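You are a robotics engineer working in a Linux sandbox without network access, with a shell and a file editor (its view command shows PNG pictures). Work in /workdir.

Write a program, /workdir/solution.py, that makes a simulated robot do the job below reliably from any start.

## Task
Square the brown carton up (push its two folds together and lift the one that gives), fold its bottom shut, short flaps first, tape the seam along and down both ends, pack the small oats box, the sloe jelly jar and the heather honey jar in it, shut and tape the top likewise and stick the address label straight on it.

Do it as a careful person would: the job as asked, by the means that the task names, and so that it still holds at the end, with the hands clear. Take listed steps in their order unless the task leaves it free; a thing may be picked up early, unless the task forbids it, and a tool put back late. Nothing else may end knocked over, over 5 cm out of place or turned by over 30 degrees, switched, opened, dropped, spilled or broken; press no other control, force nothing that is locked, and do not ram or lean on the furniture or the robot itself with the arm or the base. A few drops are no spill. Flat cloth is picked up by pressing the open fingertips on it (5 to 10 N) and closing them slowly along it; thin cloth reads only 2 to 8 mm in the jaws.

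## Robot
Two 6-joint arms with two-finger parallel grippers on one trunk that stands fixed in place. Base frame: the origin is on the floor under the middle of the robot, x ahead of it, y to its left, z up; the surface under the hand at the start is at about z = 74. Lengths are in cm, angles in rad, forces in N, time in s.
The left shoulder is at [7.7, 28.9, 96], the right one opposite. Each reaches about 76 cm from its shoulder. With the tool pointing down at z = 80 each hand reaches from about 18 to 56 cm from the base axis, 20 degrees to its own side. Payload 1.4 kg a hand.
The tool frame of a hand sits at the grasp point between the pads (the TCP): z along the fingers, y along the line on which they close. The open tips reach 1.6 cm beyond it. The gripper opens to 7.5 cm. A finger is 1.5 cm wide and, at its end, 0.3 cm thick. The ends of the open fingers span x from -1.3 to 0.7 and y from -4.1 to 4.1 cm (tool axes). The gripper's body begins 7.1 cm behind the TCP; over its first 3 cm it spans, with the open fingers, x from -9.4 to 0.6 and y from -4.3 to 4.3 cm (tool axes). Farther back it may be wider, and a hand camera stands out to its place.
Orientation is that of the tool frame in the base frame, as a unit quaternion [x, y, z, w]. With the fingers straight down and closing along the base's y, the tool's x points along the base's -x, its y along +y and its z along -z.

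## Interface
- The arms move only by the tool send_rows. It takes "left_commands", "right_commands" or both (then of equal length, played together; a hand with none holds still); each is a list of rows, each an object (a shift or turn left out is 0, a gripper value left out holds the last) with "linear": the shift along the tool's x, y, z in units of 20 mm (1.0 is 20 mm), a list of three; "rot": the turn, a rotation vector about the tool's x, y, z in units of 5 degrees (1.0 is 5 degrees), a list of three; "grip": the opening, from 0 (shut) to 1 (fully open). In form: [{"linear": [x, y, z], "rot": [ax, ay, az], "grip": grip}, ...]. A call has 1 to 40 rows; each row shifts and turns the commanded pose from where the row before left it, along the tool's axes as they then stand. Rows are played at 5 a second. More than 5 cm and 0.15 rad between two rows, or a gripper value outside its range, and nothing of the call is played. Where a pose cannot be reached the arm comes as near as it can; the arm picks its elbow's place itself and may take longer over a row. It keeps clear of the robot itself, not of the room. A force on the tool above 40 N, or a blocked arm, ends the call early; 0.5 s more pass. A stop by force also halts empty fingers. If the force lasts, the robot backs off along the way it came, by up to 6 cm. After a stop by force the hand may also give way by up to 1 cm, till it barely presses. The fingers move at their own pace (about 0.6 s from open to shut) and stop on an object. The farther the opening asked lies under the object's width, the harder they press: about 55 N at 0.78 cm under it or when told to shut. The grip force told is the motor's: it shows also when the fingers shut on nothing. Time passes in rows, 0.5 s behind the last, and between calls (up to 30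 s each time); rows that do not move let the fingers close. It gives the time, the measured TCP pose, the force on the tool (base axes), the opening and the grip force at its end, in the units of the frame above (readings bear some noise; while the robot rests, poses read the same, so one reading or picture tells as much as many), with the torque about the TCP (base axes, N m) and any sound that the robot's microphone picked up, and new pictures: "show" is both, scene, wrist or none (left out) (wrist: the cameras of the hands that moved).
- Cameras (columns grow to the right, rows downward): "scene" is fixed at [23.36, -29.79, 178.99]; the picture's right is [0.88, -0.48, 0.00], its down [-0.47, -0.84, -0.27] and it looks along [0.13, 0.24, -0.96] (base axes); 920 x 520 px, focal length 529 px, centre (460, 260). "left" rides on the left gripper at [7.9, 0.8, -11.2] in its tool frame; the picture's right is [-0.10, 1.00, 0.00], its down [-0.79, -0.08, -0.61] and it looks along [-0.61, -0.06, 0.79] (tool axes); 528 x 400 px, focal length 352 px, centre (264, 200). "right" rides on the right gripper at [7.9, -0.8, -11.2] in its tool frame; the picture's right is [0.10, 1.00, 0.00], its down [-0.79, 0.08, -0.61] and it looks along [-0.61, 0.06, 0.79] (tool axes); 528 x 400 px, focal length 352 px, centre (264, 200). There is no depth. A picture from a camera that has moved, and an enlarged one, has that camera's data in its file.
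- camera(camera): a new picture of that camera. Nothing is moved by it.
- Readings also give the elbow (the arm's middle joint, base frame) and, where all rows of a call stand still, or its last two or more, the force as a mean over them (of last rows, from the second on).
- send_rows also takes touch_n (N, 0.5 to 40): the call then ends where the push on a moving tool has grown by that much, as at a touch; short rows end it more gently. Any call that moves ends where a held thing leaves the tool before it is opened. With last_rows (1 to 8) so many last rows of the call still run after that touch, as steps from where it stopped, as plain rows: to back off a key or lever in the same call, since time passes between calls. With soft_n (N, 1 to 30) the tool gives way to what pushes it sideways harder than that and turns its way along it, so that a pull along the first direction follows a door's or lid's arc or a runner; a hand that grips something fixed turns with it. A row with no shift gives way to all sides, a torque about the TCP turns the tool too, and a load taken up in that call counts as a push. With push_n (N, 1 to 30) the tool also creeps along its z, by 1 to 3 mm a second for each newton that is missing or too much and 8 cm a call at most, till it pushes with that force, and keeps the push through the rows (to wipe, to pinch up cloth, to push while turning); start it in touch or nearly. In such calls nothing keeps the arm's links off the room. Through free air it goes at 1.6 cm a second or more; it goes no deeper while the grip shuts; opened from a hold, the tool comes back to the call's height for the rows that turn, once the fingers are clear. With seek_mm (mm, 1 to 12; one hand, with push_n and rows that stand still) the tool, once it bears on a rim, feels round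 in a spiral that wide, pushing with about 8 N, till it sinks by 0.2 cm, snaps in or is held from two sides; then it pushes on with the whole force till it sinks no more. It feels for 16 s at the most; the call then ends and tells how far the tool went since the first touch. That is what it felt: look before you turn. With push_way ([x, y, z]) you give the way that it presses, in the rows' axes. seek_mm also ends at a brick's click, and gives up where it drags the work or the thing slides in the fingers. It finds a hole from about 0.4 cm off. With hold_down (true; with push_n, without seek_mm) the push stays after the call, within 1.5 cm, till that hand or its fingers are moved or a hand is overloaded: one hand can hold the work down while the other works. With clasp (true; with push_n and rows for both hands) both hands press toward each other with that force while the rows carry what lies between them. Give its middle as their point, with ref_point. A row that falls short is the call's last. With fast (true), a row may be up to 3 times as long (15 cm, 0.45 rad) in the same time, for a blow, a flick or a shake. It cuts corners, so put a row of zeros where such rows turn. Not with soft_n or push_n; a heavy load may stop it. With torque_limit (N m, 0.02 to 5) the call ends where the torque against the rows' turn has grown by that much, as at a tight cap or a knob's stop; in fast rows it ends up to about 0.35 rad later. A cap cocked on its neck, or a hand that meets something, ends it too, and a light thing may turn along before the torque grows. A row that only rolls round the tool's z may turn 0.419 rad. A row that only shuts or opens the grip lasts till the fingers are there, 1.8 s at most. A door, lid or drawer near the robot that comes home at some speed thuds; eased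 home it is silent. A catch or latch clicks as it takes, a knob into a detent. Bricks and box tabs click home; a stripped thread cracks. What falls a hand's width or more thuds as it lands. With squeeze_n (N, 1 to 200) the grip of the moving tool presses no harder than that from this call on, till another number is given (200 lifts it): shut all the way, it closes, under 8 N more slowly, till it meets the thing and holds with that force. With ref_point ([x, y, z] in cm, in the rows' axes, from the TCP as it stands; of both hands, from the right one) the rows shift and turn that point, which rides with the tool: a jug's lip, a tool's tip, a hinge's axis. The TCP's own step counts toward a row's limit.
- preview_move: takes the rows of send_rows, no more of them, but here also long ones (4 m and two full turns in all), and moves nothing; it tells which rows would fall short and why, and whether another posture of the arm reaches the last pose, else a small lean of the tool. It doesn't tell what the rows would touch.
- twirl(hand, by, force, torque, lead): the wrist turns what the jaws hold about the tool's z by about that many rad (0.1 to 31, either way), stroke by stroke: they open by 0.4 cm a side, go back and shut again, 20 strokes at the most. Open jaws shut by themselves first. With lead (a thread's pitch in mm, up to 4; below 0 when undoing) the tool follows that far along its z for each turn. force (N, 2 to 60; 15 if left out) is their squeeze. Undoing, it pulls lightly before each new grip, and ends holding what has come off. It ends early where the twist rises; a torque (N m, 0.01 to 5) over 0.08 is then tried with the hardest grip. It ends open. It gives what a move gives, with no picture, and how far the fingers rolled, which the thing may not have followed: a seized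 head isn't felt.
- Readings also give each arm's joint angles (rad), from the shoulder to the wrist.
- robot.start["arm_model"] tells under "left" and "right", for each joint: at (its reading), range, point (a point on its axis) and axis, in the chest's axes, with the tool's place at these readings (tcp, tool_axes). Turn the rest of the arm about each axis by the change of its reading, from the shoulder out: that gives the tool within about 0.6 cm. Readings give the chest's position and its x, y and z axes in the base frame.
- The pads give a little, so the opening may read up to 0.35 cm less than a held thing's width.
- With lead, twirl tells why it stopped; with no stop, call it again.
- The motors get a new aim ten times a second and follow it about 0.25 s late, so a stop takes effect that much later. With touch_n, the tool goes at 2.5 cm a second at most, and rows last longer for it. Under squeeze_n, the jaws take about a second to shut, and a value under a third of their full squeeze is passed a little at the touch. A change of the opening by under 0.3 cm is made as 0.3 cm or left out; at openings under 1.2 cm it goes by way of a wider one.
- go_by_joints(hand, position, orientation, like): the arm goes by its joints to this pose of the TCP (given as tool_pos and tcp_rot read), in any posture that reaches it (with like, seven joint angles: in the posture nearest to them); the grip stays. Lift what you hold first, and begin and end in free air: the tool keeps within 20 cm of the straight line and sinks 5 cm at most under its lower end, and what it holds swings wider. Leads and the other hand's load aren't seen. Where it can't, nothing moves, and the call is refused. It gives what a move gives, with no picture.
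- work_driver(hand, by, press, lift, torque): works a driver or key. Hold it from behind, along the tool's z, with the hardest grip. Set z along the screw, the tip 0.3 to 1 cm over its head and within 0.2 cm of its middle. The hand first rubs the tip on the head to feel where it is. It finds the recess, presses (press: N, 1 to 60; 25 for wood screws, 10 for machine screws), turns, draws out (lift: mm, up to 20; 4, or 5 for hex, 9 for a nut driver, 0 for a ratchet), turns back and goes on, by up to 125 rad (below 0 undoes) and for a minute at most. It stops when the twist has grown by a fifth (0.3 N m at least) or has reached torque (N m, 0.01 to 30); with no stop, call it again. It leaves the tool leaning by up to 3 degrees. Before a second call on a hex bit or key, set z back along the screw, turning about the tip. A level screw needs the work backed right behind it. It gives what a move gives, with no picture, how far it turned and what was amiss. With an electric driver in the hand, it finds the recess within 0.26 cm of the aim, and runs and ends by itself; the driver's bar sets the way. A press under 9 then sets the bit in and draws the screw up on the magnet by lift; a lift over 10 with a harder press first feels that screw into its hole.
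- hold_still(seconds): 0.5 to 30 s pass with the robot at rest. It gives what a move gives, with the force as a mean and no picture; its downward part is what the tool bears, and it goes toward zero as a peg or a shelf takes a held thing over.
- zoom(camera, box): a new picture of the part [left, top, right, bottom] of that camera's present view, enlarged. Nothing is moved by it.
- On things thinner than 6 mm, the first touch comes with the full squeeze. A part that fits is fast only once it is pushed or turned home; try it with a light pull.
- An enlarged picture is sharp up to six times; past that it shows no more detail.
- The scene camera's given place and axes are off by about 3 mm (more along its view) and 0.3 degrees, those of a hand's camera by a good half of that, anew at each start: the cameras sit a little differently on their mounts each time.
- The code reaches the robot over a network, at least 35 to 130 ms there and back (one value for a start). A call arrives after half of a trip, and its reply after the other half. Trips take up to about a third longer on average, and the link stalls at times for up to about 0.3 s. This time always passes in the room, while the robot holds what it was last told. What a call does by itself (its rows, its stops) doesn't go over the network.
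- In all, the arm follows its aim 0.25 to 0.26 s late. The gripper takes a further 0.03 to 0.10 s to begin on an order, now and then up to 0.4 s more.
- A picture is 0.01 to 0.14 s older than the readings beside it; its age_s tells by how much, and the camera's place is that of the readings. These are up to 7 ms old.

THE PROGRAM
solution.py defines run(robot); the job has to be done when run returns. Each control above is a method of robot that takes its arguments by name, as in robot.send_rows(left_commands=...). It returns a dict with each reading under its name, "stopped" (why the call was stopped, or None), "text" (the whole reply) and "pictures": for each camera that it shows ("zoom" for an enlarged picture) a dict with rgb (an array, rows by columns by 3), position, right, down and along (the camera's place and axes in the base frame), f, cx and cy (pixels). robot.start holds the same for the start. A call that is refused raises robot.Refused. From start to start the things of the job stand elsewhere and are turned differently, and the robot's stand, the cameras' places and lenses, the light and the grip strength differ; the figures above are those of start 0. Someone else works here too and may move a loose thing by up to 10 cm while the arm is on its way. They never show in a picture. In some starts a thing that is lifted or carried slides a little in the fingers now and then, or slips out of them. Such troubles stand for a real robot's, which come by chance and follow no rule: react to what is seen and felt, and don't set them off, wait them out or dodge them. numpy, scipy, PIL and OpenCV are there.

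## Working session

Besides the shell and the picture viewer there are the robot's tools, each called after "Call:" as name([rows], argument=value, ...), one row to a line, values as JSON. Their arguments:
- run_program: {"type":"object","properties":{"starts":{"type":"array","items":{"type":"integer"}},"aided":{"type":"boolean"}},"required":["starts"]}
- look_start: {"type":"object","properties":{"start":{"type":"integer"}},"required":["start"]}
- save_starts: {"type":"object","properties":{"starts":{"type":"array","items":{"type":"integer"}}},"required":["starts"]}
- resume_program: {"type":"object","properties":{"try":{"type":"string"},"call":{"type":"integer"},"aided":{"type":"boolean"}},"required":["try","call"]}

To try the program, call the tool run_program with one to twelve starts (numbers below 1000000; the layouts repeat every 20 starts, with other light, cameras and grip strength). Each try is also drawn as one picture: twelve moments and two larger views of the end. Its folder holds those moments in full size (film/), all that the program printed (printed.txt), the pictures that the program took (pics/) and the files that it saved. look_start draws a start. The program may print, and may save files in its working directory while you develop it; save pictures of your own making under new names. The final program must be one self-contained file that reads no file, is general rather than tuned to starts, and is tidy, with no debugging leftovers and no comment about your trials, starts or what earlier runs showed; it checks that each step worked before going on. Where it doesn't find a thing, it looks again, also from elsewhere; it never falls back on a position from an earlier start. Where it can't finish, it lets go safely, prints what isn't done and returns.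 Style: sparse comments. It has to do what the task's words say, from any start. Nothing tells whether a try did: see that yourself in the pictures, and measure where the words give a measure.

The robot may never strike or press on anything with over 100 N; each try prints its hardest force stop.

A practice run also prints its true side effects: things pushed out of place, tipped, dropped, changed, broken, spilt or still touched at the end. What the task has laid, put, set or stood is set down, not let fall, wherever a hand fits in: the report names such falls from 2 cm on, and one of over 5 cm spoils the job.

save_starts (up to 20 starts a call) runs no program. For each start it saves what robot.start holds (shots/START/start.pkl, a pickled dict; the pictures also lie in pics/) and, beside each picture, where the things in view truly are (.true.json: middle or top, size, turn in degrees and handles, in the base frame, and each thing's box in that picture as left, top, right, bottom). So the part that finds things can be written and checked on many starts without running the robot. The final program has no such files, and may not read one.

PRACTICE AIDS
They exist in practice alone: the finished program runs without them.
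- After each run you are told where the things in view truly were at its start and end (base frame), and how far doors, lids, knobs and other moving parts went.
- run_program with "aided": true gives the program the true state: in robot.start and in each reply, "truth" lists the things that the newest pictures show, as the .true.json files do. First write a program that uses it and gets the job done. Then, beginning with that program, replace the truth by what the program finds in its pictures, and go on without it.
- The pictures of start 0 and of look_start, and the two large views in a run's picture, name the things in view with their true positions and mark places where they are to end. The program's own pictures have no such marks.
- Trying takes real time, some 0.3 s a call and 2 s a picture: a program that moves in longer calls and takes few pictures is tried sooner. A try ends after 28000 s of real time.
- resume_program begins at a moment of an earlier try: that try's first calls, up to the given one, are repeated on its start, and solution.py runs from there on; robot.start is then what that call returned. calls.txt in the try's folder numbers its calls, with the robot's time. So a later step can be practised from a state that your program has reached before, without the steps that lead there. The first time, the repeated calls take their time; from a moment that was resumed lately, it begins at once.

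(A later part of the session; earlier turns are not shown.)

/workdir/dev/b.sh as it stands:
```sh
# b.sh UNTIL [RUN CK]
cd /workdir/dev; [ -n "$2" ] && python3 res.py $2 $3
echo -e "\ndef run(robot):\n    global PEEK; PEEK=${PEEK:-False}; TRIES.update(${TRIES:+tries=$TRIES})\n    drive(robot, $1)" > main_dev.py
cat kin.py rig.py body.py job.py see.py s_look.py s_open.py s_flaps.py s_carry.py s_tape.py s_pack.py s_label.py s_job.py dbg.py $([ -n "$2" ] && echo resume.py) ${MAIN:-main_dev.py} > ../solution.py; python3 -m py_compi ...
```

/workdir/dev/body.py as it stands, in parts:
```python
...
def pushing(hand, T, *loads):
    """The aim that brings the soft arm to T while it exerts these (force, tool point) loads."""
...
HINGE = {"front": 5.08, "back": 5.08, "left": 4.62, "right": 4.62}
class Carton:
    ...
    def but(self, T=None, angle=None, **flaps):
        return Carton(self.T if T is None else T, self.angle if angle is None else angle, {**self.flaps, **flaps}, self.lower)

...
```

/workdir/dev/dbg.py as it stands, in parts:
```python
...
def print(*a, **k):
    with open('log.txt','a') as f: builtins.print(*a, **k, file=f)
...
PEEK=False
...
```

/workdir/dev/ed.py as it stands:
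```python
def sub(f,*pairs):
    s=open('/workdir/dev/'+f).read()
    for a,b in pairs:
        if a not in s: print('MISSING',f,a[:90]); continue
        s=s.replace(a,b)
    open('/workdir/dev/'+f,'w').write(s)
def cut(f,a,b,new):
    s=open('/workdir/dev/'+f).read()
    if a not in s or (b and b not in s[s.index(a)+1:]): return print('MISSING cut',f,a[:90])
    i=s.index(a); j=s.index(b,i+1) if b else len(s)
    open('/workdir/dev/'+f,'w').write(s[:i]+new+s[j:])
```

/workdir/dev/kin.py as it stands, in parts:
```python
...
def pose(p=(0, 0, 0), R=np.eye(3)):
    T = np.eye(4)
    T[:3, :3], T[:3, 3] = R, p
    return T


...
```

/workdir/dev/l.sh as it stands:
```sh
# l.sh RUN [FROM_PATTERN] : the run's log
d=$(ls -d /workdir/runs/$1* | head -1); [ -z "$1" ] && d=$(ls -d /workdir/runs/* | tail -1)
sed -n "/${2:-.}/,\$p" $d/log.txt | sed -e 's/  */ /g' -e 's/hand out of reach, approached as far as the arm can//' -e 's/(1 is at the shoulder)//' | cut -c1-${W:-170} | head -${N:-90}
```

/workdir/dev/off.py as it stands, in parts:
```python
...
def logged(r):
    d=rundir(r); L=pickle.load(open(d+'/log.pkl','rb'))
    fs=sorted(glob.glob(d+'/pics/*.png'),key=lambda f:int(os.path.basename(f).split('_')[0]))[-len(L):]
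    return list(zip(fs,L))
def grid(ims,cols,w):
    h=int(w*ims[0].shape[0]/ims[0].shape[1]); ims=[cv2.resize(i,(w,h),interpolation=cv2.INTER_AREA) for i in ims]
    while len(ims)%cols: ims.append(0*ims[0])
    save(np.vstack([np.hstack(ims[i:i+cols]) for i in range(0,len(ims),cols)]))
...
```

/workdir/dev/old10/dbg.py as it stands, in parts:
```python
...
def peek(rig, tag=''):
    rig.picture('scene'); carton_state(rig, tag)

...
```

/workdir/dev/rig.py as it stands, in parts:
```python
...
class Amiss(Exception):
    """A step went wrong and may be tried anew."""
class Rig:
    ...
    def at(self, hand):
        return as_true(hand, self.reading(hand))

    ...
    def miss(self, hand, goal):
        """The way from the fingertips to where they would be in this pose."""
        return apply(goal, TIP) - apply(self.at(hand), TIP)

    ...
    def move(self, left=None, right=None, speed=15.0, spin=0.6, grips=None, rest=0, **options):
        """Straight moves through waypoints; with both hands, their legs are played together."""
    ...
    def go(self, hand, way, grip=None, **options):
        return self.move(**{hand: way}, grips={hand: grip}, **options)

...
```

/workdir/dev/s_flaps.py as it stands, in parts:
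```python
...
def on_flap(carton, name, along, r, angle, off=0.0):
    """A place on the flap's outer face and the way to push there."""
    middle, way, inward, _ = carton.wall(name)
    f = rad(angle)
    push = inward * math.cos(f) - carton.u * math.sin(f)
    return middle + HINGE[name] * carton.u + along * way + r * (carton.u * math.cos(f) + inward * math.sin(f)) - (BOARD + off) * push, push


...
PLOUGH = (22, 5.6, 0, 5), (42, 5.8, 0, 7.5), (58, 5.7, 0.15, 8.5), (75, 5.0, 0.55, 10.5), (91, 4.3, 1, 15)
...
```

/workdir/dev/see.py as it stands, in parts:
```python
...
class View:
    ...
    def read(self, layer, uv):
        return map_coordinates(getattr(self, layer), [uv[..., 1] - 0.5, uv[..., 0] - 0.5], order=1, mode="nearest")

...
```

```bash
cd /workdir/dev; cat s_flaps.py
```

```text
# ---------------------------------------------------------------- folding an end shut

CREASE = {"left": 34, "right": 34, "front": 54, "back": 54}
LONG_FLAPS = "front", "back"
HOLD = 19
ACROSS = {"left": "right", "right": "left", "front": "back", "back": "front"}


def touching(p, R, push):
    """Tool pose whose shut fingertips just meet a surface at p, pushing along `push`."""
    k = R.T @ unit(push)
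    return tip(p, R, vec(-0.3 + 0.9 * np.clip(3 * k[0], -1, 1), 0.3 * np.clip(3 * k[1], -1, 1), 1.6))


def leaning(carton, hand, tilt):
    """Fingers down, camera toward the robot, and the hand leant to its own side."""
    return axes(-Z + math.tan(rad(tilt)) * SIDE[hand] * carton.a, x=-carton.b)


def on_flap(carton, name, along, r, angle, off=0.0):
    """A place on the flap's outer face and the way to push there."""
    middle, way, inward, _ = carton.wall(name)
    f = rad(angle)
    push = inward * math.cos(f) - carton.u * math.sin(f)
    return middle + HINGE[name] * carton.u + along * way + r * (carton.u * math.cos(f) + inward * math.sin(f)) - (BOARD + off) * push, push


def raking(carton, hand, last, blocks, other=None):
    """The start, and the poses, ways to push and forces, of fingertips that fold a short flap in to this angle."""
    inward, name, variants = carton.wall(hand)[2], hand + " flap", []
    arc = (42, 6.2), (62, 5.9), (80, 5.5), (100, 5.1), (min(last, 128), 4.7), (last, 4.4)
    flaps = [block(*carton.but(**{hand: rad(a)}).panels()[name]) for a, _ in arc]
    for tilt, lean, roll in itertools.product((-2, 6, 14, 22), (-8, 0, 8, 18), (-60, -30, 0, 30, 60)):
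        R = turn(carton.a, rad(lean)) @ leaning(carton, hand, tilt) @ turn(Z, rad(roll))
        way = [touching(p, turn(np.cross(Z, inward), rad(max(0, a - 135) / 3)) @ R, push) for a, r in arc for p, push in [on_flap(carton, hand, -4.5, r, a)]]
        cramped = max(0, -min(clearance(balls(hand, way[k])[TIPS:], [flaps[k]]) for k in (0, 2, 5)))
        start = touching(on_flap(carton, hand, -4.5, 4.8, 0, 2.0)[0], R, inward)
        variants.append((cramped + abs(tilt - 6) / 80 + abs(lean) / 80 + abs(roll) / 100, way + [start]))
    room, (cost, (*way, start)) = pick(hand, variants, blocks + carton.blocks(name), other=other)
    print('   rake', hand, round(room, 1), round(cost, 1))  #D
    while clearance(balls(hand, start)[:-LINKS], [block(*carton.panels()[name])]) < 1.5:
        start = pose(-0.5 * inward) @ start
    return start, [(T, on_flap(carton, hand, 0, r, max(30, a - 12))[1], CREASE[hand] * min(1.25, 0.6 + a / 200) / r) for T, (a, r) in zip(way, arc)]


def pinching(carton, name, along, tilt, roll, deep=3.4):
    middle, way, inward, _ = carton.wall(name)
    p = middle + (HINGE[name] + FLAP - deep) * carton.u + along * way - BOARD / 2 * inward
    return tip(p, axes(-carton.u + math.tan(rad(tilt)) * way, x=roll * way))


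def shearing_hands(now, spot, blocks):
    upright = standing(now.o, azimuth(now.a), STILTS, now.angle)
    states = [upright.but(blend(upright.T, spot.T, s), a) for s, a in ((0, now.angle), (0.5, rad(65)), (1, rad(90)), (1, rad(120)), (1, rad(148)))]
    rooms, holds = [], {}
    for h, name, places in (("left", "front", (-8.8, -7.5, -6)), ("right", "right", (0, -2, 2))):
        variants = []
        for tilt, roll, along in itertools.product((12, 24, 36, 44), (1, -1), places):
            way = [pinching(c, name, along, tilt, roll) for c in states]
            cramped = max(0, 1.0 + 0.1 - margin(h, way[0], upright.blocks(name + " flap", name), 4.5))
            if holds:
                cramped += max(0, 1 - between(balls("left", holds["left"][-1]), balls(h, way[-1])))
            variants.append((abs(tilt - 24) / 60 + abs(along - places[0]) / 10 + cramped, way))
        room, (cost, holds[h]) = pick(h, variants, blocks)
        rooms.append(room - cost)
    return rooms + [min(between(balls("left", A), balls("right", B)) for A, B in zip(*holds.values()))], holds


PLOUGH = (22, 5.6, 0, 5), (42, 5.8, 0, 7.5), (58, 5.7, 0.15, 8.5), (75, 5.0, 0.55, 10.5), (91, 4.3, 1, 15)
HOOK = ((30, 30, BOARD, 4.6, 0), (50, 48, BOARD, 4.6, 2), (47, 28, 1.8, 5.3, 5.5), (61, 20, 2.4, 5.6, 8), (73, 10, 3.0, 5.5, 10), (83, -3, 3.7, 5.3, 12),
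        (91, -3, 4.5, 5.2, 19))


def astride(carton, name, along, tilt, roll, angle, lean, opening, r):
    """Tool pose with the outer fingertip on a flap and the inner one beyond its edge."""
    _, way, inward, _ = carton.wall(name)
    up, across = (carton.u * math.cos(rad(a)) + inward * math.sin(rad(a)) for a in (lean, lean + 90))
    return tip(on_flap(carton, name, along, r, angle)[0] + opening / 2 * across, axes(math.tan(rad(tilt)) * way - up, x=roll * way))


def back_hand(carton, blocks, deep):
    variants, flap = [], carton.blocks("back", "right flap")
    for tilt, roll, along, lean in itertools.product((-33, -22, -10, 0, 12), (1, -1), (5.7,) if deep else (3, 5), (0,) if deep else (0, 10, 20)):
        steps = (deg(carton.flaps['back']), lean, BOARD, 4.6), (0, 0, 4.0, -0.2) if deep else (lean, lean, BOARD, 4.6), *(step[:4] for step in HOOK)
        way = [astride(carton, "back", along + 2 * (roll > 0 and not deep), tilt, roll, *step) for step in steps]
        cramped = deep * max(0, -clearance(balls("right", way[1], 4.0)[2 * len(FINGER):], flap))
        variants.append((abs(tilt + 22) / 60 + lean / 25 + along / 20 + 2 * cramped, way[1:], way))
    return pick("right", variants, blocks, opening=3.0)


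def front_hand(carton, blocks, other):
    sweep = [block(*carton.but(back=rad(a)).panels()["back flap"]) for a in (25, 45, 65)]
    variants = []
    for along, tilt, (first, last), roll in itertools.product((-3, -5, -7), (33, 42), ((0, 35), (8, 35), (0, 45), (0, 25)), (0, -20)):
        at = lambda s: turn(carton.a, rad(first + s * (last - first))) @ leaning(carton, "left", tilt) @ turn(Z, -s * rad(roll))
        way = [touching(p, at(s), push) for a, r, s, _ in PLOUGH for p, push in [on_flap(carton, "front", along, r, a)]]
        start = touching(on_flap(carton, "front", along, 5.8, deg(carton.flaps["front"]), 3.2)[0], at(0), carton.b)
        cramped = max(0, 0.8 - clearance(balls("left", way[-1]), sweep))
        variants.append((cramped + abs(along) / 15 + tilt / 60 + first / 15 + last / 100, [start] + way))
    return pick("left", variants, blocks, other=other)


def flaring_hand(carton, hand, name, along, most, blocks, other):
    """A fingertip bends the flap outward from within."""
    _, way, inward, _ = carton.wall(name)
    variants = []
    for tilt, lean, roll in itertools.product((0, 15, -15, 30, -30, 42, -42), (0, 10, -10, 22), (1, -1)):
        R = axes(math.tan(rad(tilt)) * way - math.tan(rad(lean)) * inward - Z, x=roll * way)
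        steps = []
        for angle, r, off in ((0, 5.6, 2.5), (most / 3, 5.6, 0), (2 * most / 3, 5.4, 0), (most, 5.2, 0)):
            p, push = on_flap(carton, name, along, r, angle, -BOARD - off)
            steps.append((touching(p, R, -push), -push * (0 if off else (0.45 - angle / 110) * CREASE[name] / r)))
        variants.append((abs(tilt) / 60 + abs(lean) / 40, [T for T, _ in steps] + [backed(steps[0][0], 0, 3)], steps))
    return pick(hand, variants, blocks + carton.blocks(name + " flap", name), other=other)


class Folder(Opener):
    def flare(self):
        """Bends the short flaps outward, to make room for the hand."""
        ways = {h: flaring_hand(self.carton, h, h, -2.5, -55, self.around(), None)[1][2] for h in SIDE}
        self.approach(**{h: ease(h, backed(way[0][0], 0, 4)) for h, way in ways.items()}, grips=SHUT)
        self.move(**{h: [pushing(h, T, force) for T, force in way] for h, way in ways.items()}, speed=8)
        self.move(**{h: [way[1][0], ease(h, backed(way[0][0], 0, 4))] for h, way in ways.items()}, speed=10)

    def spread(self):
        """Bends the long flaps outward, or the short ones would catch on them."""
        carton = self.carton
        room, (_, _, way) = flaring_hand(carton, "right", "back", 5, -25, self.around(), None)
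        self.pinch("left", "front", np.vstack([balls("right", T) for T, _ in way]))
        held = self.at("left")
        hinge = carton.wall("front")[0] + HINGE["front"] * carton.u
        bent = lambda angle: ease("left", pose(hinge, turn(carton.a, rad(angle))) @ pose(-hinge) @ held)
        self.travel(right=ease("right", backed(way[0][0], 0, 4)), grips={"right": 0})
        self.move(right=[pushing("right", T, force) for T, force in way], speed=8,
                  left=[pushing("left", bent(7 * k), -force * [1, 1, 0] - 2 * Z) for k, (_, force) in enumerate(way)])
        self.move(right=[way[1][0], ease("right", backed(way[0][0], 0, 4))], left=bent(7), speed=10)
        self.let_go("left")
        self.park()

    def shear(self, spot):
        """Both hands work the creases past square, so that the carton stays square."""
        room, holds = shearing_hands(self.carton, spot, self.around())
        print('   shear', np.round(room, 1))  #D
        self.approach(**{h: ease(h, backed(way[0], 4.5)) for h, way in holds.items()}, grips={"left": 4.5, "right": 4.5})
        self.move(**{h: way[0] for h, way in holds.items()}, speed=8)
        self.move(**{h: way[0] for h, way in holds.items()}, rest=2, grips=SHUT, squeeze_n=25)
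        up = lambda T: backed(T, 0, 0.8)
        self.move(**{h: [up(T) for T in way] for h, way in holds.items()}, speed=10)
        self.move(**{h: [up(way[3]), up(way[2]), way[2]] for h, way in holds.items()}, speed=10)
        self.carton = spot
        self.let_go("left", "right")

    def pinch(self, hand, name, other):
        """Takes hold of the front flap or of the hand's short one, clear of the balls that the other hand will sweep."""
        carton = self.carton
        way, places = (SIDE[hand], (-8, -9, -6.5, -5)) if name == "front" else (1, (-4.2,))
        variants = [(abs(tilt - 25) / 60 + abs(along - places[0]) / 8, [pinching(carton, name, way * along, way * tilt, roll)])
                    for tilt in (0, 10, 20, 32, 44) for roll in ((1, -1) if name == "front" else (-1,)) for along in places]
        room, (_, (T,)) = pick(hand, variants, self.around() + carton.blocks(name, name + " flap"), opening=4.5, other=other)
        print('   pinch', name, round(room,1))  #D
        self.approach(**{hand: ease(hand, backed(T, 4.5))}, grips={hand: 4.5})
        self.go(hand, T, speed=8)
        self.jaws(hand, 0, squeeze_n=25)
        if not 0.12 < self.width(hand) < 0.8: print('   ! pinch width', self.width(hand))  #D

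    def rake(self, most, holder=None):
        """Folds short flaps in to these angles, past level so that they stay down. Tells which of them went along.
        The holder takes the first push in line, at the flap across; after that the folded flap keeps the carton square."""
        carton, ways, swept = self.carton, {}, None
        for hand, last in most.items():
            ways[hand] = raking(carton, hand, last, self.around(), swept)
            swept = np.vstack([balls(hand, T) for T, _, _ in ways[hand][1]])
        if holder:
            self.pinch(holder, holder if carton.flaps[holder] < rad(12) else "front", swept)
        held = holder and self.at(holder)
        self.approach(**{h: ease(h, way[0]) for h, way in ways.items()}, grips=dict.fromkeys(ways, 0))
        moved = self.carton.T @ inv(carton.T)
        aside = {h: self.miss(h, moved @ way[0]) @ carton.b for h, way in ways.items()}
        more, brace, drift = dict.fromkeys(ways, -0.6), np.zeros(3), np.zeros(3)
        goal = lambda h, k: pose(drift + aside[h] * carton.b) @ moved @ ways[h][1][k][0]
        self.move(**{h: ease(h, pose(aside[h] * carton.b) @ moved @ way[0]) for h, way in ways.items()})
        if PEEK: self.peek()  #D
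        for k in range(6):
            push = {h: way[1][k][1] for h, way in ways.items()}
            for _ in range(3):
                force = {h: (way[1][k][2] + more[h]) * push[h] for h, way in ways.items()}
                aims = {h: pushing(h, goal(h, k), force[h]) for h in ways}
                if holder:
                    aims[holder] = pushing(holder, held, brace - sum(force.values()) * [1, 1, 0] - 2 * Z)
                self.move(**aims, speed=10)
                if holder:
                    drift = -self.miss(holder, held) * [1, 1, 0]
                lag = {h: self.miss(h, goal(h, k)) @ push[h] for h in ways}
                aside = {h: np.clip(0.5 * (aside[h] + self.miss(h, goal(h, k)) @ carton.b), -1, 1) for h in ways}
                print('   lag', k, *[round(v, 1) for v in (*lag.values(), *aside.values())], drift[:2].round(1))  #D
                if PEEK and _ == 0: self.peek()  #D
                more, brace = {h: np.clip(more[h] + (1.5 if lag[h] > 0 else 0.5) * lag[h], -2, 4) for h in ways}, 0.6 * brace - drift
                if max(lag.values()) < 0.8:
                    break
            if max(lag.values()) > (1.7 if k < 3 else 2.5):
                break
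        back = {h: [goal(h, i) for i in range(min(k, 4), 0, -1)] or [ways[h][0]] for h in ways}
        self.move(**{h: way + [ease(h, backed(way[-1], 0, 4))] for h, way in back.items()}, **{holder: held} if holder else {}, speed=15)
        done = [h for h in most if k == 5 and -2.8 < lag[h] < 1.5]
        self.carton = self.carton.but(**{h: rad(min(88, 0.6 * (most[h] - 11))) for h in done})
        if holder:
            self.let_go(holder)
        return done

    def fold_long(self):
        """The right hand stands astride the back flap and keeps the short flap under it down;
        the left ploughs the front flap down with its sloped side and keeps it there."""
        carton, fixed = self.carton, self.around()
        deep = carton.flaps["right"] < rad(84)
        room, (_, _, back) = back_hand(carton, fixed, deep)
        print('   back', round(room, 1))  #D
        room, (_, front) = front_hand(carton, fixed, np.vstack([balls("right", T, 4 if deep else 3) for T in back[1:]]))
        print('   front', round(room, 1))  #D
        self.travel(left=ease("left", pose(-3 * carton.a - carton.b) @ front[0]), grips={"left": 0})
        self.travel(right=ease("right", backed(back[0], 4.5)), grips={"right": 4.5})
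        self.go("right", back[0], speed=8)
        down = -(9 if deep else 2) * Z
        if deep:
            self.go("right", [blend(back[0], back[1], 0.4), pushing("right", back[1], down)], grip=4.0, speed=6)
        else:
            self.go("right", back[1], grip=0, rest=3, squeeze_n=25)
        self.go("left", ease("left", front[0]), speed=10)
        for T, (a, r, _, force) in zip(front[1:], PLOUGH):
            force = force * on_flap(carton, "front", 0, r, max(45, a - 5))[1]
            self.move(left=pushing("left", T, force), right=pushing("right", back[1], down - force * [1, 1, 0]), speed=8)
            if PEEK and a in (22, 91): self.peek()  #D
        if deep:
            self.go("right", back[0], speed=8)
            self.jaws("right", 0, squeeze_n=25)
            if PEEK: self.peek(); print('      miss', self.miss('right', back[0]), self.force('right'), self.width('right'))  #D
        for T, (a, lean, opening, r, force) in zip(back[2:], HOOK):
            force = force * on_flap(carton, "back", 0, r, a - 5)[1]
            self.move(left=pushing("left", front[-1], -15 * Z - 0.3 * force * [1, 1, 0]), right=pushing("right", T, force), grips={"right": opening if opening > 1 else 0}, speed=8)
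            if PEEK: self.peek(); print('      miss', self.miss('right', T), self.force('right'), self.width('right'))  #D
        self.carton = carton.but(**dict.fromkeys(HINGE, math.pi / 2))

    def hold_shut(self):
        """The left hand's open fingers press both long flaps down."""
        carton = self.carton
        variants = [(abs(tilt - 30) / 40, [astride(carton, "front", -6, tilt, -1, 90, 0, 5.0, 5.0)]) for tilt in (20, 30, 40)]
        room, (_, (shut,)) = pick("left", variants, self.around(), opening=5.0, other=self.cloud("right"))
        print('   hold', round(room, 1))  #D
        ridge = FLAP * max(0, *(math.cos(carton.flaps[name]) for name in LONG_FLAPS))
        self.travel(left=ease("left", backed(shut, 0, 3 + ridge)), grips={"left": 5.0 + ridge / 2})
        self.go("left", backed(shut, 0, 0.5), speed=8)
        self.go("left", pushing("left", shut, -HOLD * Z), grip=5.0, speed=8)
        self.carton, self.pressing = carton.but(**dict.fromkeys(HINGE, math.pi / 2)), shut
        print('   held shut', self.miss('left', shut))  #D

    def stands_up(self, name):
        """Whether the latest views show card where this flap would stand out from the shut carton."""
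        c = self.carton
        hull = boxes([(frame, size + 1.6) for frame, size in c.panels().values()])
        for angle in (0, 15, 30):
            points, found = np.array([on_flap(c, name, along, r, angle)[0] for along in range(-9, 10, 2) for r in (4.5, 6.5)]), []
            for view in self.views:
                uv = project(view.pic, points)
                found += [*view.read("brown", uv)[view.clear(uv, (points - view.eye) @ view.pic["along"]) & (view.cast(uv, *hull)[1] < 0)]]
            print('   stands', name, angle, len(found), round(np.mean(found or [0]), 2))  #D
            if len(found) > 5 and np.mean(found) > 0.75:
                return True
        return False

    def lift_off(self, hand):
        self.go(hand, [pushing(hand, self.at(hand), -3 * Z), ease(hand, backed(self.at(hand), 0, 4))], speed=10)
```

```bash
cd /workdir/dev; for s in 60 76; do echo "### $s"; N=400 W=175 ./l.sh 125_start$s "ck 16" | grep -v "^ lag\|stands" | head -42; done
```

```text
### 60
-- ck 16 call 453 real 926
== shut_long () t638
 back 2.0
 front 0.9
 ! tight way 1.2 ('left', 'stand:-0.8')
 hold 2.0
 held shut [ 2.73 1.05 -0.34]
 look#196 slr [0.55] d0.16 o[35.9 -7.8 79.2] yaw-78 th90 err[-0.6 -0.7] 0 th2 flaps 32 51 90 87 / 90 90 90 90
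 take gun 2.0
 found gun k0 0.38 true[ 38.3 -63.2 76.9] yaw19.0 tilt0 err[-0.5 -1.5] -1
 [701.1] gripped | r [ 42.1 -63.2 76. ] e[ 0.1 -0.4 0.9] r0.9 F[-2 1 2] w2.17
 in hand gun [0.53 0.04 0.06] [0. 0.6 0.1] 0.62
 look#202 sl [0.71] d0.16 o[35.9 -7.8 79.2] yaw-78 th90 err[-0.5 -0.7] 1 th2 flaps 32 51 90 87 / 90 90 90 90
 roller [15.1 0.8 0.5]
 roller [11.4 -0.6 4.6]
 roller [11.2 0.3 6. ]
 roller [ 9.7 -0.2 6.8]
 roller [ 9.7 -0.8 6.1]
 roller [-2.4 -0.5 6.1]
 roller [-8.1 0.8 18.9]
 in hand gun [0.18 0.02 0.02] [ 0. 1.2 -0. ] 0.75
 found gun k0 0.29 true[ 38.1 -62.9 76.9] yaw19.0 tilt0 err[-0. -1.4] -1
 look#208 slr [0.12] d0.37 o[30.1 5.5 79.2] yaw-59 th90 err[ 5.5 -13.9] 12 th2 flaps 22 38 90 85 / 90 90 90 90
 look#211 slr [0.12] d0.36 o[30.1 5.5 79.2] yaw-59 th90 err[ 5.5 -13.9] 11 th2 flaps 22 38 90 85 / 90 90 90 90
 wide search 0.54352015 0.13387745368997708
 look#217 slr [0.58] d0.12 o[30.1 5.5 79.2] yaw-59 th90 err[-0.6 -0.6] 0 th1 flaps 22 38 90 85 / 90 90 90 90
 tape [0.1 0. 0. 0.5 0.5 0.3 0.3 0.4 1.7 0.9 0.8]
== shut_long () t757
 look#223 slr [0.61 0.53 0.66 0.58] d0.11 o[30.1 5.5 79.2] yaw-59 th90 err[-0.6 -0.6] 0 th1 flaps 22 38 90 85 / 90 41 90 90
 hold 2.0
 ! stop 764.7 out of reach ["left : row 6 (row 6: the arm would meet the robot's body; short by 0.5 cm and 0.017 rad)"]
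 held shut [ 0.14 -0.76 0.41]
 look#226 slr [0.55] d0.14 o[29.3 5. 79.2] yaw-54 th90 err[-0.6 -0.6] 0 th0 flaps 17 90 90 90 / 90 90 90 90
 AMISS a long flap is not down
== shut_long () t772
 look#229 slr [0.47 0.61 0.55 0.57] d0.10 o[29.3 7.1 79.2] yaw-46 th90 err[-0.6 -0.6] 0 th0 flaps 17 52 90 87 / 24 60 90 90
 back 2.0
 front -1.7
 ! tight way 1.2 ('left', 'stand:-4.5')
 ! stop 798.9 out of reach ["left : row 1 (row 1: the arm would meet the robot's body; short by 0.8 cm and 0.052 rad)"]
 ! stop 799.7 out of reach ["left : row 1 (row 1: the arm would meet the robot's body; short by 1.5 cm and 0.105 rad)"]
 ! stop 800.6 out of reach ["left : row 1 (row 1: the arm would meet the robot's body; short by 1.0 cm and 0.07 rad)"]
### 76
-- ck 16 call 596 real 1264
== shut_long () t874
 back 2.0
 front 2.0
 hold 1.6
 held shut [ 4.5 -1.86 1.63]
 look#256 slr [0.79] d0.11 o[39.1 -7.8 79.2] yaw-85 th92 err[-0.2 -0.4] 1 th1 flaps 26 52 118 87 / 90 90 90 90
 AMISS a long flap is not down
== shut_long () t919
 look#259 slr [0.66 0.66 0.52 0.59] d0.10 o[39.1 -7.8 79.2] yaw-85 th92 err[-0.2 -0.4] 0 th1 flaps 24 52 92 87 / 21 55 90 90
 back 2.0
 front 2.0
 hold 1.5
 held shut [ 2.48 -1.24 0.39]
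 look#262 slr [0.68] d0.11 o[39.6 -7.9 79.2] yaw-84 th92 err[-0.2 -0.4] 1 th1 flaps 90 50 92 90 / 90 90 90 90
 take gun -0.7
 found gun k0 0.63 true[ 47.9 -64.9 76.9] yaw24.0 tilt0 err[-0.3 -0.8] 0
 [969.6] gripped | r [ 51.6 -63.6 75.6] e[-2.7 -1. -0.2] r3.4 F[-4 3 0] w2.18
 in hand gun [ 0.14 0. -0.06] [ 0. 0.8 -0.1] 0.54
 look#269 sl [0.66] d0.16 o[39.6 -7.9 79.2] yaw-84 th92 err[-0.2 -0.4] 0 th0 flaps 90 50 92 90 / 90 90 90 90
 roller [14.8 -1.5 -0.2]
 ~ ['heard: rip, snap, rip, rip']
 roller [12. -0.6 4.1]
 roller [12. 0.1 5.2]
 roller [10.2 0.4 6.8]
 roller [10. -0.6 6.4]
 roller [-3.2 -0.3 6.5]
 ~ ['heard: snap, thud, thud']
 roller [-8.4 0.8 18.7]
 ! tight way 0.3 ('right', 'reach:1.0')
 in hand gun [ 0.2 0.02 -0.17] [ 0.1 1.3 -0.1] 0.8
 found gun k0 0.64 true[ 47.8 -65.1 76.9] yaw26.0 tilt0 err[-0.3 -0.9] 0
 look#276 slr [0.08] d1.12
 look#279 slr [0.08] d1.13
 wide search 0.076013744 2.3178100442510696
 look#283 s [0.27] d1.62
 AMISS the carton is not where or as it should be
== shut_long () t1041
 look#286 slr [0.02 0.02 0.04 0.02] d1.83
 look#289 slr [0.02 0.03 0.02 0.02] d1.68
 wide search 0.10304968 0.8186155108130764
 look#293 s [0.26] d1.61
```

```bash
cd /workdir/dev; for s in 69 71; do echo "### $s"; N=400 W=175 ./l.sh 125_start$s "ck 6" | grep -v "^ lag" | head -16; done; echo "### 76";  N=400 W=175 ./l.sh 125_start76 "ck 6" | grep -v "^ lag" | head -20
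```

```text
### 69
-- ck 6 call 202 real 337
== shut_long () t259
 back 2.0
 front 2.0
 hold 2.0
 held shut [ 3.06 -0.93 1.68]
 look#90 slr [0.45] d0.14 o[ 38.4 -13.9 86.6] yaw-87 th92 err[0.2 0.3] 0 th-0 flaps 21 53 119 90 / 90 90 90 90
 stands front 0 0 0.0
 stands front 15 0 0.0
 stands front 30 7 1.0
 AMISS a long flap is not down
== shut_long () t304
 look#93 slr [0.59 0.78 0.51 0.7 ] d0.10 o[ 38.2 -13.9 86.6] yaw-87 th92 err[0.2 0.3] 0 th-0 flaps 21 53 91 90 / 22 54 91 93
 back 2.0
 front 2.0
 hold 2.0
### 71
-- ck 6 call 239 real 404
== shut_long () t312
 back 2.0
 front 2.0
 hold 1.8
 held shut [2.25 0.24 0.26]
 look#111 slr [0.54] d0.16 o[ 41.2 -14.6 86.6] yaw-84 th92 err[-0.6 0.4] 2 th-2 flaps 22 53 91 88 / 90 90 90 90
 stands front 0 0 0.0
 stands front 15 2 0.09
 stands front 30 15 0.49
 stands back 0 25 0.09
 stands back 15 19 0.21
 stands back 30 11 0.38
 take gun 2.0
 found gun k0 0.47 true[ 34.9 -44.6 76.9] yaw12.0 tilt0 err[ 0.5 -0. ] 2
 [361.4] gripped | r [ 40. -43.7 75.9] e[ 0.4 -0.2 0.4] r0.7 F[-1 -1 4] w2.18
### 76
-- ck 6 call 218 real 391
== shut_long () t301
 back 2.0
 front 2.0
 hold 2.0
 held shut [ 0.38 -0.45 0.13]
 look#104 slr [0.48] d0.14 o[ 41.5 -12.9 86.6] yaw-83 th91 err[-0.2 -0.4] 0 th0 flaps 90 20 90 90 / 90 90 90 90
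 stands front 0 4 0.26
 stands front 15 5 0.32
 stands front 30 4 0.38
 stands back 0 18 0.51
 stands back 15 11 1.0
 AMISS a long flap is not down
== shut_long () t348
 look#107 slr [0.51 0.4 0.61 0.5 ] d0.10 o[ 41.6 -13. 86.6] yaw-83 th90 err[-0.2 -0.3] 1 th-1 flaps 53 16 90 90 / 55 16 90 89
 back 2.0
 front 2.0
 ! stop 366.8 stopped in row 4 (left hand): the force on the tool passed its limit at 40 N (the readings are from after the []
 AMISS stopped in row 4 (left hand): the force on the tool passed its limit at 40 N (the readings are from 
== shut_long () t372
```

```bash
cd /workdir/dev; for s in 69 71 65 68 73 75 76 60; do echo "### $s"; grep -B2 "^-- ck 6 \|^-- ck 16 " /workdir/runs/125_start$s/log.txt | grep look | sed 's/  */ /g' | cut -c1-150;  grep -A3 "== shut_long" /workdir/runs/125_start$s/log.txt | grep -c back; grep -A1 "held shut" /workdir/runs/125_start$s/log.txt | grep -v "^--" | sed 's/  */ /g;s/.*yaw/yaw/' | paste - - | head -3| cut -c1-150; done; PEEK=True TRIES=1 ./b.sh 7 125_start69 6
```

```text
### 69
 look#87 slr [0.76] d0.08 o[ 37.5 -13.5 86.6] yaw-75 th87 err[0.4 0.4] 1 th-0 flaps -0 1 91 90 / 0 1 90 94
2
 held shut [ 3.06 -0.93 1.68]	yaw-87 th92 err[0.2 0.3] 0 th-0 flaps 21 53 119 90 / 90 90 90 90
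 held shut [-0.14 -0.44 0.69]	yaw-95 th87 err[-4.5 1.1] 49 th-5 flaps 8 55 90 91 / 90 90 90 90
### 71
 look#108 slr [0.65] d0.09 o[ 40. -14.7 86.6] yaw-75 th89 err[-0.3 0.5] 0 th1 flaps -1 -1 87 88 / 0 -2 87 91
2
 held shut [2.25 0.24 0.26]	yaw-84 th92 err[-0.6 0.4] 2 th-2 flaps 22 53 91 88 / 90 90 90 90
 held shut [-0.82 0.17 0.44]	yaw-86 th88 err[-0.1 0.4] 0 th0 flaps 18 89 90 90 / 90 90 90 90
 held shut [ 0.88 -1.3 1.45]	yaw-115 th91 err[-0.2 0.5] 3 th-3 flaps 23 53 115 88 / 90 90 90 90
### 65
 look#105 slr [0.56] d0.14 o[ 37.4 -13.4 86.6] yaw-78 th90 err[0.6 0.5] 1 th0 flaps -4 -5 91 91 / 0 -4 90 88
 look#224 slr [0.67] d0.10 o[33.8 -9.9 79.3] yaw-79 th92 err[0.6 0.6] 1 th1 flaps -6 -7 92 61 / -5 -4 88 66
2
 held shut [ 0.44 -0.61 0.09]	yaw-81 th88 err[0.5 0.4] 1 th2 flaps 90 90 91 91 / 90 90 90 90
 held shut [ 0.58 -0.5 0.15]	 take gun 2.0
 held shut [ 0.63 -0.75 0.19]	yaw-82 th92 err[0.4 0.4] 0 th1 flaps 90 90 92 90 / 90 90 90 90
### 68
 look#87 slr [0.58] d0.11 o[ 37.7 -13. 86.6] yaw-77 th88 err[0.6 0.2] 0 th-2 flaps -1 0 91 90 / -1 4 87 94
 look#208 slr [0.61] d0.09 o[37.6 -9.4 79.3] yaw-81 th92 err[0.3 0.3] 1 th-0 flaps -6 -8 89 59 / -5 -5 88 63
2
 held shut [ 0.55 -0.57 0.58]	yaw-80 th88 err[0.4 0.1] 2 th-2 flaps 90 90 90 90 / 90 90 90 90
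 held shut [ 0.42 -0.92 0.76]	 take gun -8.6
 held shut [ 0.3 -1.06 0.79]	yaw-84 th92 err[0.2 0.1] 1 th-1 flaps 90 90 90 90 / 90 90 90 90
### 73
 look#89 slr [0.81] d0.07 o[ 38.2 -12.9 86.6] yaw-75 th87 err[-0.3 -0.6] 0 th0 flaps -1 1 91 90 / 0 1 89 93
 look#210 slr [0.6] d0.09 o[35.6 -7.9 79.2] yaw-77 th91 err[-0.3 -0.5] 0 th1 flaps -6 -6 92 62 / 2 -6 88 61
2
 held shut [ 0.4 -0.46 -0.13]	yaw-80 th89 err[-0.4 -0.7] 0 th1 flaps 90 90 91 91 / 90 90 90 90
 held shut [ 0.45 -0.38 0.05]	 take gun 2.0
 held shut [ 0.46 -0.62 0.06]	yaw-79 th91 err[-0.4 -0.5] 0 th2 flaps 90 90 92 90 / 90 90 90 90
### 75
 look#101 slr [0.73] d0.09 o[ 39.7 -12.2 86.6] yaw-77 th92 err[-0.4 -0.6] 0 th0 flaps -3 -2 89 88 / -1 -3 86 95
 look#230 slr [0.52] d0.12 o[36.3 -8.3 79.3] yaw-77 th92 err[-0.2 -0.5] 0 th0 flaps -6 -9 91 62 / -4 -7 88 61
2
 held shut [ 0.39 -0.74 0.01]	yaw-80 th88 err[-0.4 -0.6] 0 th0 flaps 90 90 90 90 / 90 90 90 90
 held shut [ 0.51 -0.96 0.09]	 take gun 2.0
 held shut [ 0.33 -0.93 0.28]	yaw-80 th92 err[-0.4 -0.6] 0 th-0 flaps 90 90 91 90 / 90 90 90 90
### 76
 look#101 slr [0.72] d0.10 o[ 43. -12.1 86.6] yaw-73 th89 err[-0.3 -0.4] 0 th1 flaps -1 1 90 90 / 3 0 87 90
 look#253 slr [0.62] d0.10 o[38.8 -7.4 79.3] yaw-81 th92 err[-0.3 -0.4] 0 th2 flaps -7 -1 92 61 / -6 -2 88 61
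5
 held shut [ 0.38 -0.45 0.13]	yaw-83 th91 err[-0.2 -0.4] 0 th0 flaps 90 20 90 90 / 90 90 90 90
 held shut [ 0.37 -1.03 0.35]	yaw-94 th88 err[-0.3 -0.4] 2 th-0 flaps 90 90 90 90 / 90 90 90 90
 held shut [ 0.86 -0.78 0.31]	 take gun -0.7
### 60
 look#71 slr [0.68] d0.09 o[ 38.9 -12.9 86.6] yaw-74 th88 err[-0.5 -0.5] 1 th1 flaps -1 1 89 90 / 0 0 90 86
 look#193 slr [0.46] d0.11 o[34.8 -8.2 79.2] yaw-76 th90 err[-0.5 -0.4] 0 th2 flaps -7 -8 90 60 / -6 -8 88 61
3
 held shut [ 0.24 -0.41 -0.09]	yaw-79 th89 err[-0.5 -0.5] 1 th1 flaps 90 90 91 91 / 90 90 90 90
 held shut [ 0.33 -0.43 -0.01]	 take gun 2.0
 held shut [ 2.73 1.05 -0.34]	yaw-78 th90 err[-0.6 -0.7] 0 th2 flaps 32 51 90 87 / 90 90 90 90
125_start69 call 202
built
```

Call:
resume_program(try="125_start69", call=202, aided=true)

```text
start 69: the program ran to its end; ended at 306 s after 56 calls; force stops 0; side effects: none; picture: runs/126_start69/film.png
truly, at the start (base frame, cm): brown carton middle [43.7, -22.5, 74.2], turned -68.0 degrees; small oats box middle [35.0, 12.3, 75.8], turned 74.0 degrees; brown carton inside top [39.6, -24.2, 81.8], turned -68.0 degrees; sloe jelly jar middle [29.6, -1.8, 77.1], turned -122.0 degrees; heather honey jar middle [41.3, 0.0, 77.1], turned -61.0 degrees; address label middle [55.3, 7.7, 81.5], turned -96.0 degrees; brown carton left bottom flap middle [34.5, -22.5, 74.8], turned to 0.0 degrees (shut 90.0, open 0.0); brown carton front bottom flap middle [35.5, -25.9, 74.2], turned to 0.0 degrees (shut 90.0, open 0.0); brown carton left wall middle [42.4, -19.3, 74.8], turned to 2.0 degrees (shut 90.0, open 0.0); brown carton left top flap middle [50.3, -16.1, 74.8], turned to 0.0 degrees (shut 90.0, open 0.0); brown carton back bottom flap middle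 [41.1, -39.7, 75.1], turned to 0.0 degrees (shut 90.0, open 0.0); brown carton front top flap middle [51.9, -19.2, 74.2], turned to 0.0 degrees (shut 90.0, open 0.0); brown carton back wall middle [49.4, -36.4, 75.1], turned to 178.0 degrees (shut 90.0, open 0.0); brown carton back top flap middle [57.6, -33.1, 75.1], turned to 0.0 degrees (shut 90.0, open 0.0); label feeder middle [57.9, 7.4, 77.7], turned -96.0 degrees
truly, at the end (base frame, cm): brown carton middle [30.6, -14.5, 86.6], turned -85.0 degrees; small oats box middle [33.9, 21.8, 75.8], turned 161.0 degrees; brown carton inside top [38.2, -13.9, 91.1], turned -85.0 degrees; sloe jelly jar middle [31.3, 11.8, 77.1], turned -102.0 degrees; heather honey jar middle [43.6, 11.9, 77.1], turned -36.0 degrees; address label middle [55.3, 7.7, 81.5], turned -96.0 degrees; brown carton front bottom flap middle [31.9, -14.4, 95.3], turned to 21.2 degrees (shut 90.0, open 0.0); brown carton right bottom flap middle [38.7, -21.1, 91.3], turned to 89.7 degrees (shut 90.0, open 0.0); brown carton right wall middle [39.1, -24.9, 86.6], turned to 91.5 degrees (shut 90.0, open 0.0); brown carton back bottom flap middle [42.8, -13.1, 94.0], turned to 52.8 degrees (shut 90.0, open 0.0); brown carton left bottom flap middle [37.7, -6.4, 91.3], turned to 90.7 degrees (shut 90.0, open 0.0); brown carton left wall middle [37.3, -2.6, 86.6], turned to 91.5 degrees (shut 90.0, open 0.0); brown carton front top flap middle [30.5, -14.5, 77.8], turned to -0.8 degrees (shut 90.0, open 0.0); brown carton right top flap middle [39.1, -24.8, 78.2], turned to 0.3 degrees (shut 90.0, open 0.0); brown carton back wall middle [45.8, -12.9, 86.6], turned to 88.5 degrees (shut 90.0, open 0.0)
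truly, parts that move: brown carton left bottom flap turns from 90 (shut) to 0 (open) degrees: 0 at the start, -0.6 to 172 on the way, 90.7 at the end; brown carton front bottom flap turns from 90 (shut) to 0 (open) degrees: 0 at the start, -2.2 to 45.5 on the way, 21.2 at the end; brown carton left wall turns from 90 (shut) to 0 (open) degrees: 2 at the start, 2 to 135 on the way, 91.5 at the end; brown carton left top flap turns from 90 (shut) to 0 (open) degrees: 0 at the start, -1.4 to 0 on the way, -1.4 at the end; brown carton back bottom flap turns from 90 (shut) to 0 (open) degrees: 0 at the start, -9.7 to 90.4 on the way, 52.8 at the end; brown carton front top flap turns from 90 (shut) to 0 (open) degrees: 0 at the start, -7.5 to 2.9 on the way, -0.8 at the end; brown carton back wall turns from 90 (shut) to 0 (open) degrees: 178 at the start, 45 to 178 on the way, 88.5 at the end; brown carton back top flap turns from 90 (shut) to 0 (open) degrees: 0 at the start, 0 to 7.7 on the way, 1.9 at the end
FAILED 6 fold and tape the bottom's long flaps a long flap is not down
```

```bash
cd /workdir/dev; W=200 ./l.sh 126 | head -32; cat > o3.py <<'E'
exec(open('off.py').read())
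r=sys.argv[1]; LG=logged(r)
ims=[np.array(Image.open(LG[int(i)-1][0]).convert('RGB')) for i in sys.argv[3:]]
ims=[im if im.shape[1]==528 else cv2.resize(im[:,116:804],(528,400),interpolation=cv2.INTER_AREA) if im.shape[1]==920 else cv2.resize(im,(528,400)) for im in ims]
grid(ims,int(sys.argv[2]),400)
E
python3 o3.py 126 3 1 2 3 4 5 6 7 8 9
```

```text
-- ck 6 call 202 real 0
== shut_long () t259
 back 2.0
 front 2.0
 peek#3 o[ 38.2 -13.5 86.6] yaw-76 u[ 0. -0.] th89 17 2 91 90 l[-6.1 -7.4 9.8] r[2.9 7.8 9.9]
 peek#6 o[ 39. -13.1 86.6] yaw-76 u[0. 0.] th87 39 4 91 90 l[-6.4 -7.6 4.4] r[3.2 7.7 9.9]
 peek#9 o[ 39.1 -13. 86.6] yaw-76 u[-0. -0.] th88 38 31 91 90 l[-6.4 -7.6 4.4] r[3.3 5.7 9.4]
 miss [-1.57 -0.08 -0.28] [6.5 1.6 0.8] 0.31
 peek#12 o[ 39.1 -13.3 86.8] yaw-78 u[-0.02 -0. ] th87 40 47 91 90 l[-6.4 -7.6 4.4] r[3.3 4.5 8.5]
 miss [-1.27 0.25 -0.63] [6.5 1.4 2.7] 0.31
 peek#15 o[ 38.8 -13.6 86.6] yaw-80 u[ 0. -0.] th88 37 46 91 90 l[-6.4 -7.6 4.4] r[3. 3.1 8.5]
 miss [-0.69 0.35 0.02] [3.9 1.7 1.8] 1.87
 peek#18 o[ 38.8 -13.7 86.6] yaw-80 u[0. 0.] th88 37 61 91 90 l[-6.5 -7.6 4.4] r[3.2 1.9 7.4]
 miss [-0.88 0.48 0.28] [4. 1.5 4.4] 2.41
 peek#21 o[ 38.7 -13.7 86.6] yaw-81 u[ 0. -0.] th88 36 68 91 90 l[-6.4 -7.6 4.4] r[3.1 1.3 6.8]
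 miss [-0.98 0.42 -0.02] [ 2.7 -0.4 8.1] 3.03
 peek#24 o[ 38.7 -13.7 86.6] yaw-81 u[0. 0.] th89 36 90 91 90 l[-6.3 -7.6 4.4] r[3.2 0.9 5.2]
 miss [-0.93 0.45 1.02] [-0.6 0.6 5.3] 3.77
 peek#27 o[ 38.7 -13.7 86.6] yaw-82 u[0. 0.] th89 35 90 91 90 l[-6.1 -7.7 4.4] r[3.4 1.1 5. ]
 miss [-1.44 0.51 0.52] [ 5.1 1. 20.2] 4.32
 hold 2.0
 held shut [ 3.13 -0.83 1.63]
 look#30 slr [0.46] d0.15 o[ 38.4 -13.7 86.6] yaw-86 th92 err[0.3 0.2] 0 th-1 flaps 22 53 117 90 / 90 90 90 90
 stands front 0 0 0.0
 stands front 15 0 0.0
 stands front 30 8 1.0
 AMISS a long flap is not down
FAILED a long flap is not down
```

View /workdir/pics/z.jpg

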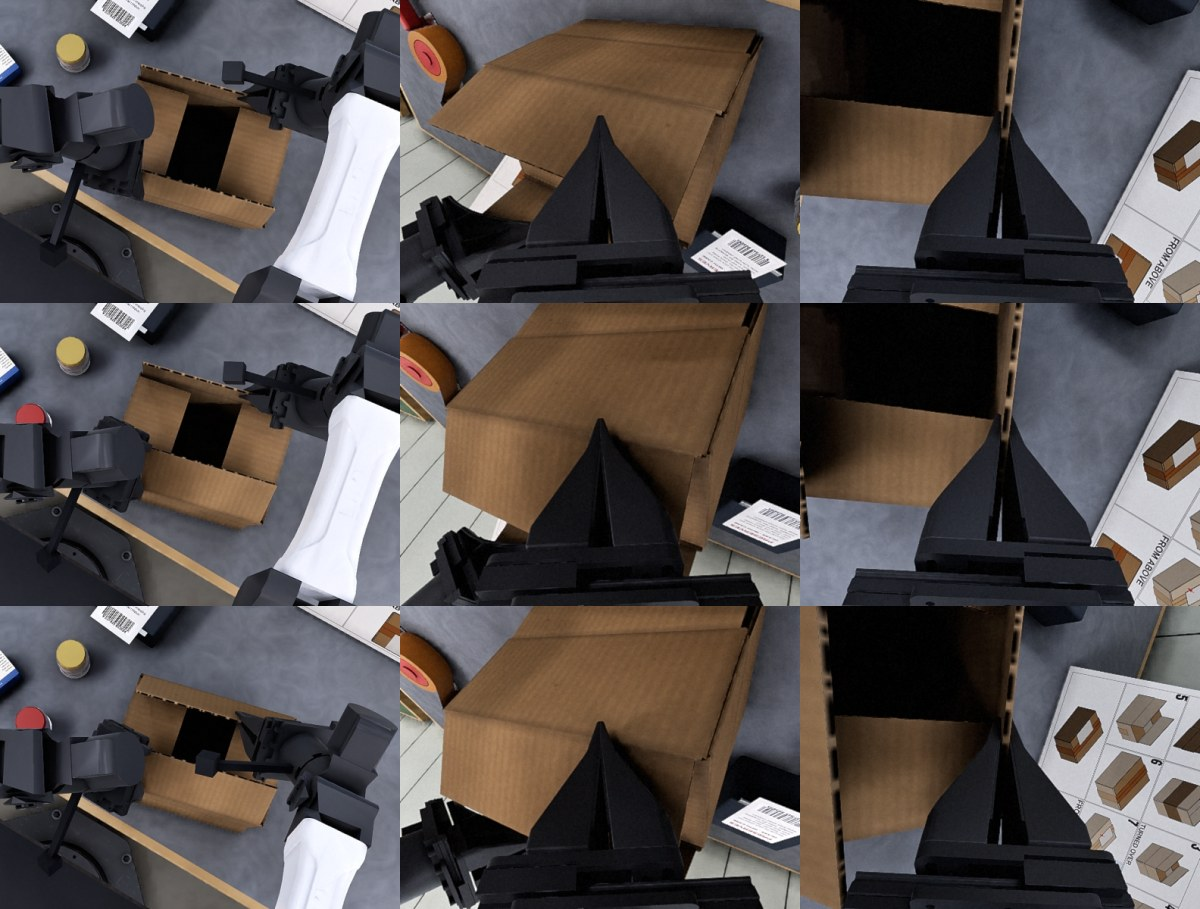

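```bash
cd /workdir/dev; cat > p1.py <<'E'
from ed import *
cut('s_flaps.py','''        for T, (a, r, _, force) in zip(front[1:], PLOUGH):''','''        if deep:
            self.go("right", back[0], speed=8)''','''        held, more, brace, drift = self.at("right"), 0.0, np.zeros(3), np.zeros(3)
        for T, (a, r, _, force) in zip(front[1:], PLOUGH):
            push, trim = on_flap(carton, "front", 0, r, max(40, a - 10))[1], np.zeros(3)
            along = np.cross(carton.a, push)
            for _ in range(4):
                pressure = (force + more) * push + trim
                self.move(left=pushing("left", pose(drift) @ T, pressure), right=pushing("right", back[1], down + brace - pressure * [1, 1, 0]), speed=8)
                drift = -self.miss("right", held) * [1, 1, 0]
                lag, slid = np.array([push, along]) @ self.miss("left", pose(drift) @ T)
                print('   plough', a, round(lag, 1), round(slid, 1), drift[:2].round(1), round(more, 1))  #D
                if PEEK and _ == 0: self.peek()  #D
                more, trim, brace = np.clip(more + 1.2 * lag, -1, 7), trim + 1.2 * slid * along, 0.6 * brace - drift
                if lag < 1.0 and slid < 1.0:
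                    break
            else:
                raise Amiss("the front flap does not go down")
''')
sub('s_flaps.py',('''        self.carton, self.pressing = carton.but(**dict.fromkeys(HINGE, math.pi / 2)), shut
        print('   held shut', self.miss('left', shut))  #D
''','''        self.carton, self.pressing = carton.but(**dict.fromkeys(HINGE, math.pi / 2)), shut
        print('   held shut', self.miss('left', shut))  #D
        if PEEK: self.peek()  #D
'''))
E
python3 p1.py;  PEEK=True TRIES=1 ./b.sh 7 125_start69 6; python3 -c "
import numpy as np
a=np.array([0,-1,0]);b=np.array([1,0,0]);u=np.array([0,0,1]);f=.7
print(np.cross(a,b*np.cos(f)-u*np.sin(f)))"
```

```text
125_start69 call 202
built
[0.64421769 0.         0.76484219]
```

Call:
resume_program(try="125_start69", call=202, aided=true)

```text
start 69: the program ran to its end; ended at 288 s after 27 calls; force stops 0; side effects: none; picture: runs/127_start69/film.png
truly, at the start (base frame, cm): brown carton middle [43.7, -22.5, 74.2], turned -68.0 degrees; small oats box middle [35.0, 12.3, 75.8], turned 74.0 degrees; brown carton inside top [39.6, -24.2, 81.8], turned -68.0 degrees; sloe jelly jar middle [29.6, -1.8, 77.1], turned -122.0 degrees; heather honey jar middle [41.3, 0.0, 77.1], turned -61.0 degrees; address label middle [55.3, 7.7, 81.5], turned -96.0 degrees; brown carton left bottom flap middle [34.5, -22.5, 74.8], turned to 0.0 degrees (shut 90.0, open 0.0); brown carton front bottom flap middle [35.5, -25.9, 74.2], turned to 0.0 degrees (shut 90.0, open 0.0); brown carton left wall middle [42.4, -19.3, 74.8], turned to 2.0 degrees (shut 90.0, open 0.0); brown carton left top flap middle [50.3, -16.1, 74.8], turned to 0.0 degrees (shut 90.0, open 0.0); brown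 carton back bottom flap middle [41.1, -39.7, 75.1], turned to 0.0 degrees (shut 90.0, open 0.0); brown carton front top flap middle [51.9, -19.2, 74.2], turned to 0.0 degrees (shut 90.0, open 0.0); brown carton back wall middle [49.4, -36.4, 75.1], turned to 178.0 degrees (shut 90.0, open 0.0); brown carton back top flap middle [57.6, -33.1, 75.1], turned to 0.0 degrees (shut 90.0, open 0.0); label feeder middle [57.9, 7.4, 77.7], turned -96.0 degrees
truly, at the end (base frame, cm): brown carton middle [33.7, -12.5, 86.6], turned -89.0 degrees; small oats box middle [33.9, 21.8, 75.8], turned 161.0 degrees; brown carton inside top [41.4, -12.4, 91.1], turned -89.0 degrees; sloe jelly jar middle [31.3, 11.8, 77.1], turned -102.0 degrees; heather honey jar middle [43.6, 11.9, 77.1], turned -36.0 degrees; address label middle [55.3, 7.7, 81.5], turned -96.0 degrees; brown carton front bottom flap middle [35.2, -12.5, 95.2], turned to 22.7 degrees (shut 90.0, open 0.0); brown carton right bottom flap middle [41.5, -19.5, 91.4], turned to 89.6 degrees (shut 90.0, open 0.0); brown carton right wall middle [41.7, -23.3, 86.6], turned to 91.5 degrees (shut 90.0, open 0.0); brown carton left bottom flap middle [41.4, -4.8, 91.3], turned to 90.6 degrees (shut 90.0, open 0.0); brown carton left wall middle [41.2, -1.0, 86.6], turned to 91.5 degrees (shut 90.0, open 0.0); brown carton front top flap middle [33.6, -12.5, 77.8], turned to -1.4 degrees (shut 90.0, open 0.0); brown carton back bottom flap middle [49.0, -11.8, 95.5], turned to 1.5 degrees (shut 90.0, open 0.0); brown carton right top flap middle [41.6, -23.3, 78.2], turned to 0.3 degrees (shut 90.0, open 0.0); brown carton back wall middle [49.1, -11.8, 86.6], turned to 88.5 degrees (shut 90.0, open 0.0); brown carton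 left top flap middle [41.2, -0.9, 78.2], turned to -1.4 degrees (shut 90.0, open 0.0)
truly, parts that move: brown carton left bottom flap turns from 90 (shut) to 0 (open) degrees: 0 at the start, 0 to 90.7 on the way, 90.6 at the end; brown carton front bottom flap turns from 90 (shut) to 0 (open) degrees: 0 at the start, -0.5 to 45.2 on the way, 22.7 at the end; brown carton left wall turns from 90 (shut) to 0 (open) degrees: 2 at the start, 2 to 92.4 on the way, 91.5 at the end; brown carton left top flap turns from 90 (shut) to 0 (open) degrees: 0 at the start, -1.4 to 0 on the way, -1.4 at the end; brown carton back bottom flap turns from 90 (shut) to 0 (open) degrees: 0 at the start, 0 to 9.3 on the way, 1.5 at the end; brown carton front top flap turns from 90 (shut) to 0 (open) degrees: 0 at the start, -3.7 to 1 on the way, -1.4 at the end; brown carton back wall turns from 90 (shut) to 0 (open) degrees: 178 at the start, 87.6 to 178 on the way, 88.5 at the end; brown carton back top flap turns from 90 (shut) to 0 (open) degrees: 0 at the start, 0 to 15.1 on the way, 1.1 at the end
FAILED 6 fold and tape the bottom's long flaps the front flap does not go down
```

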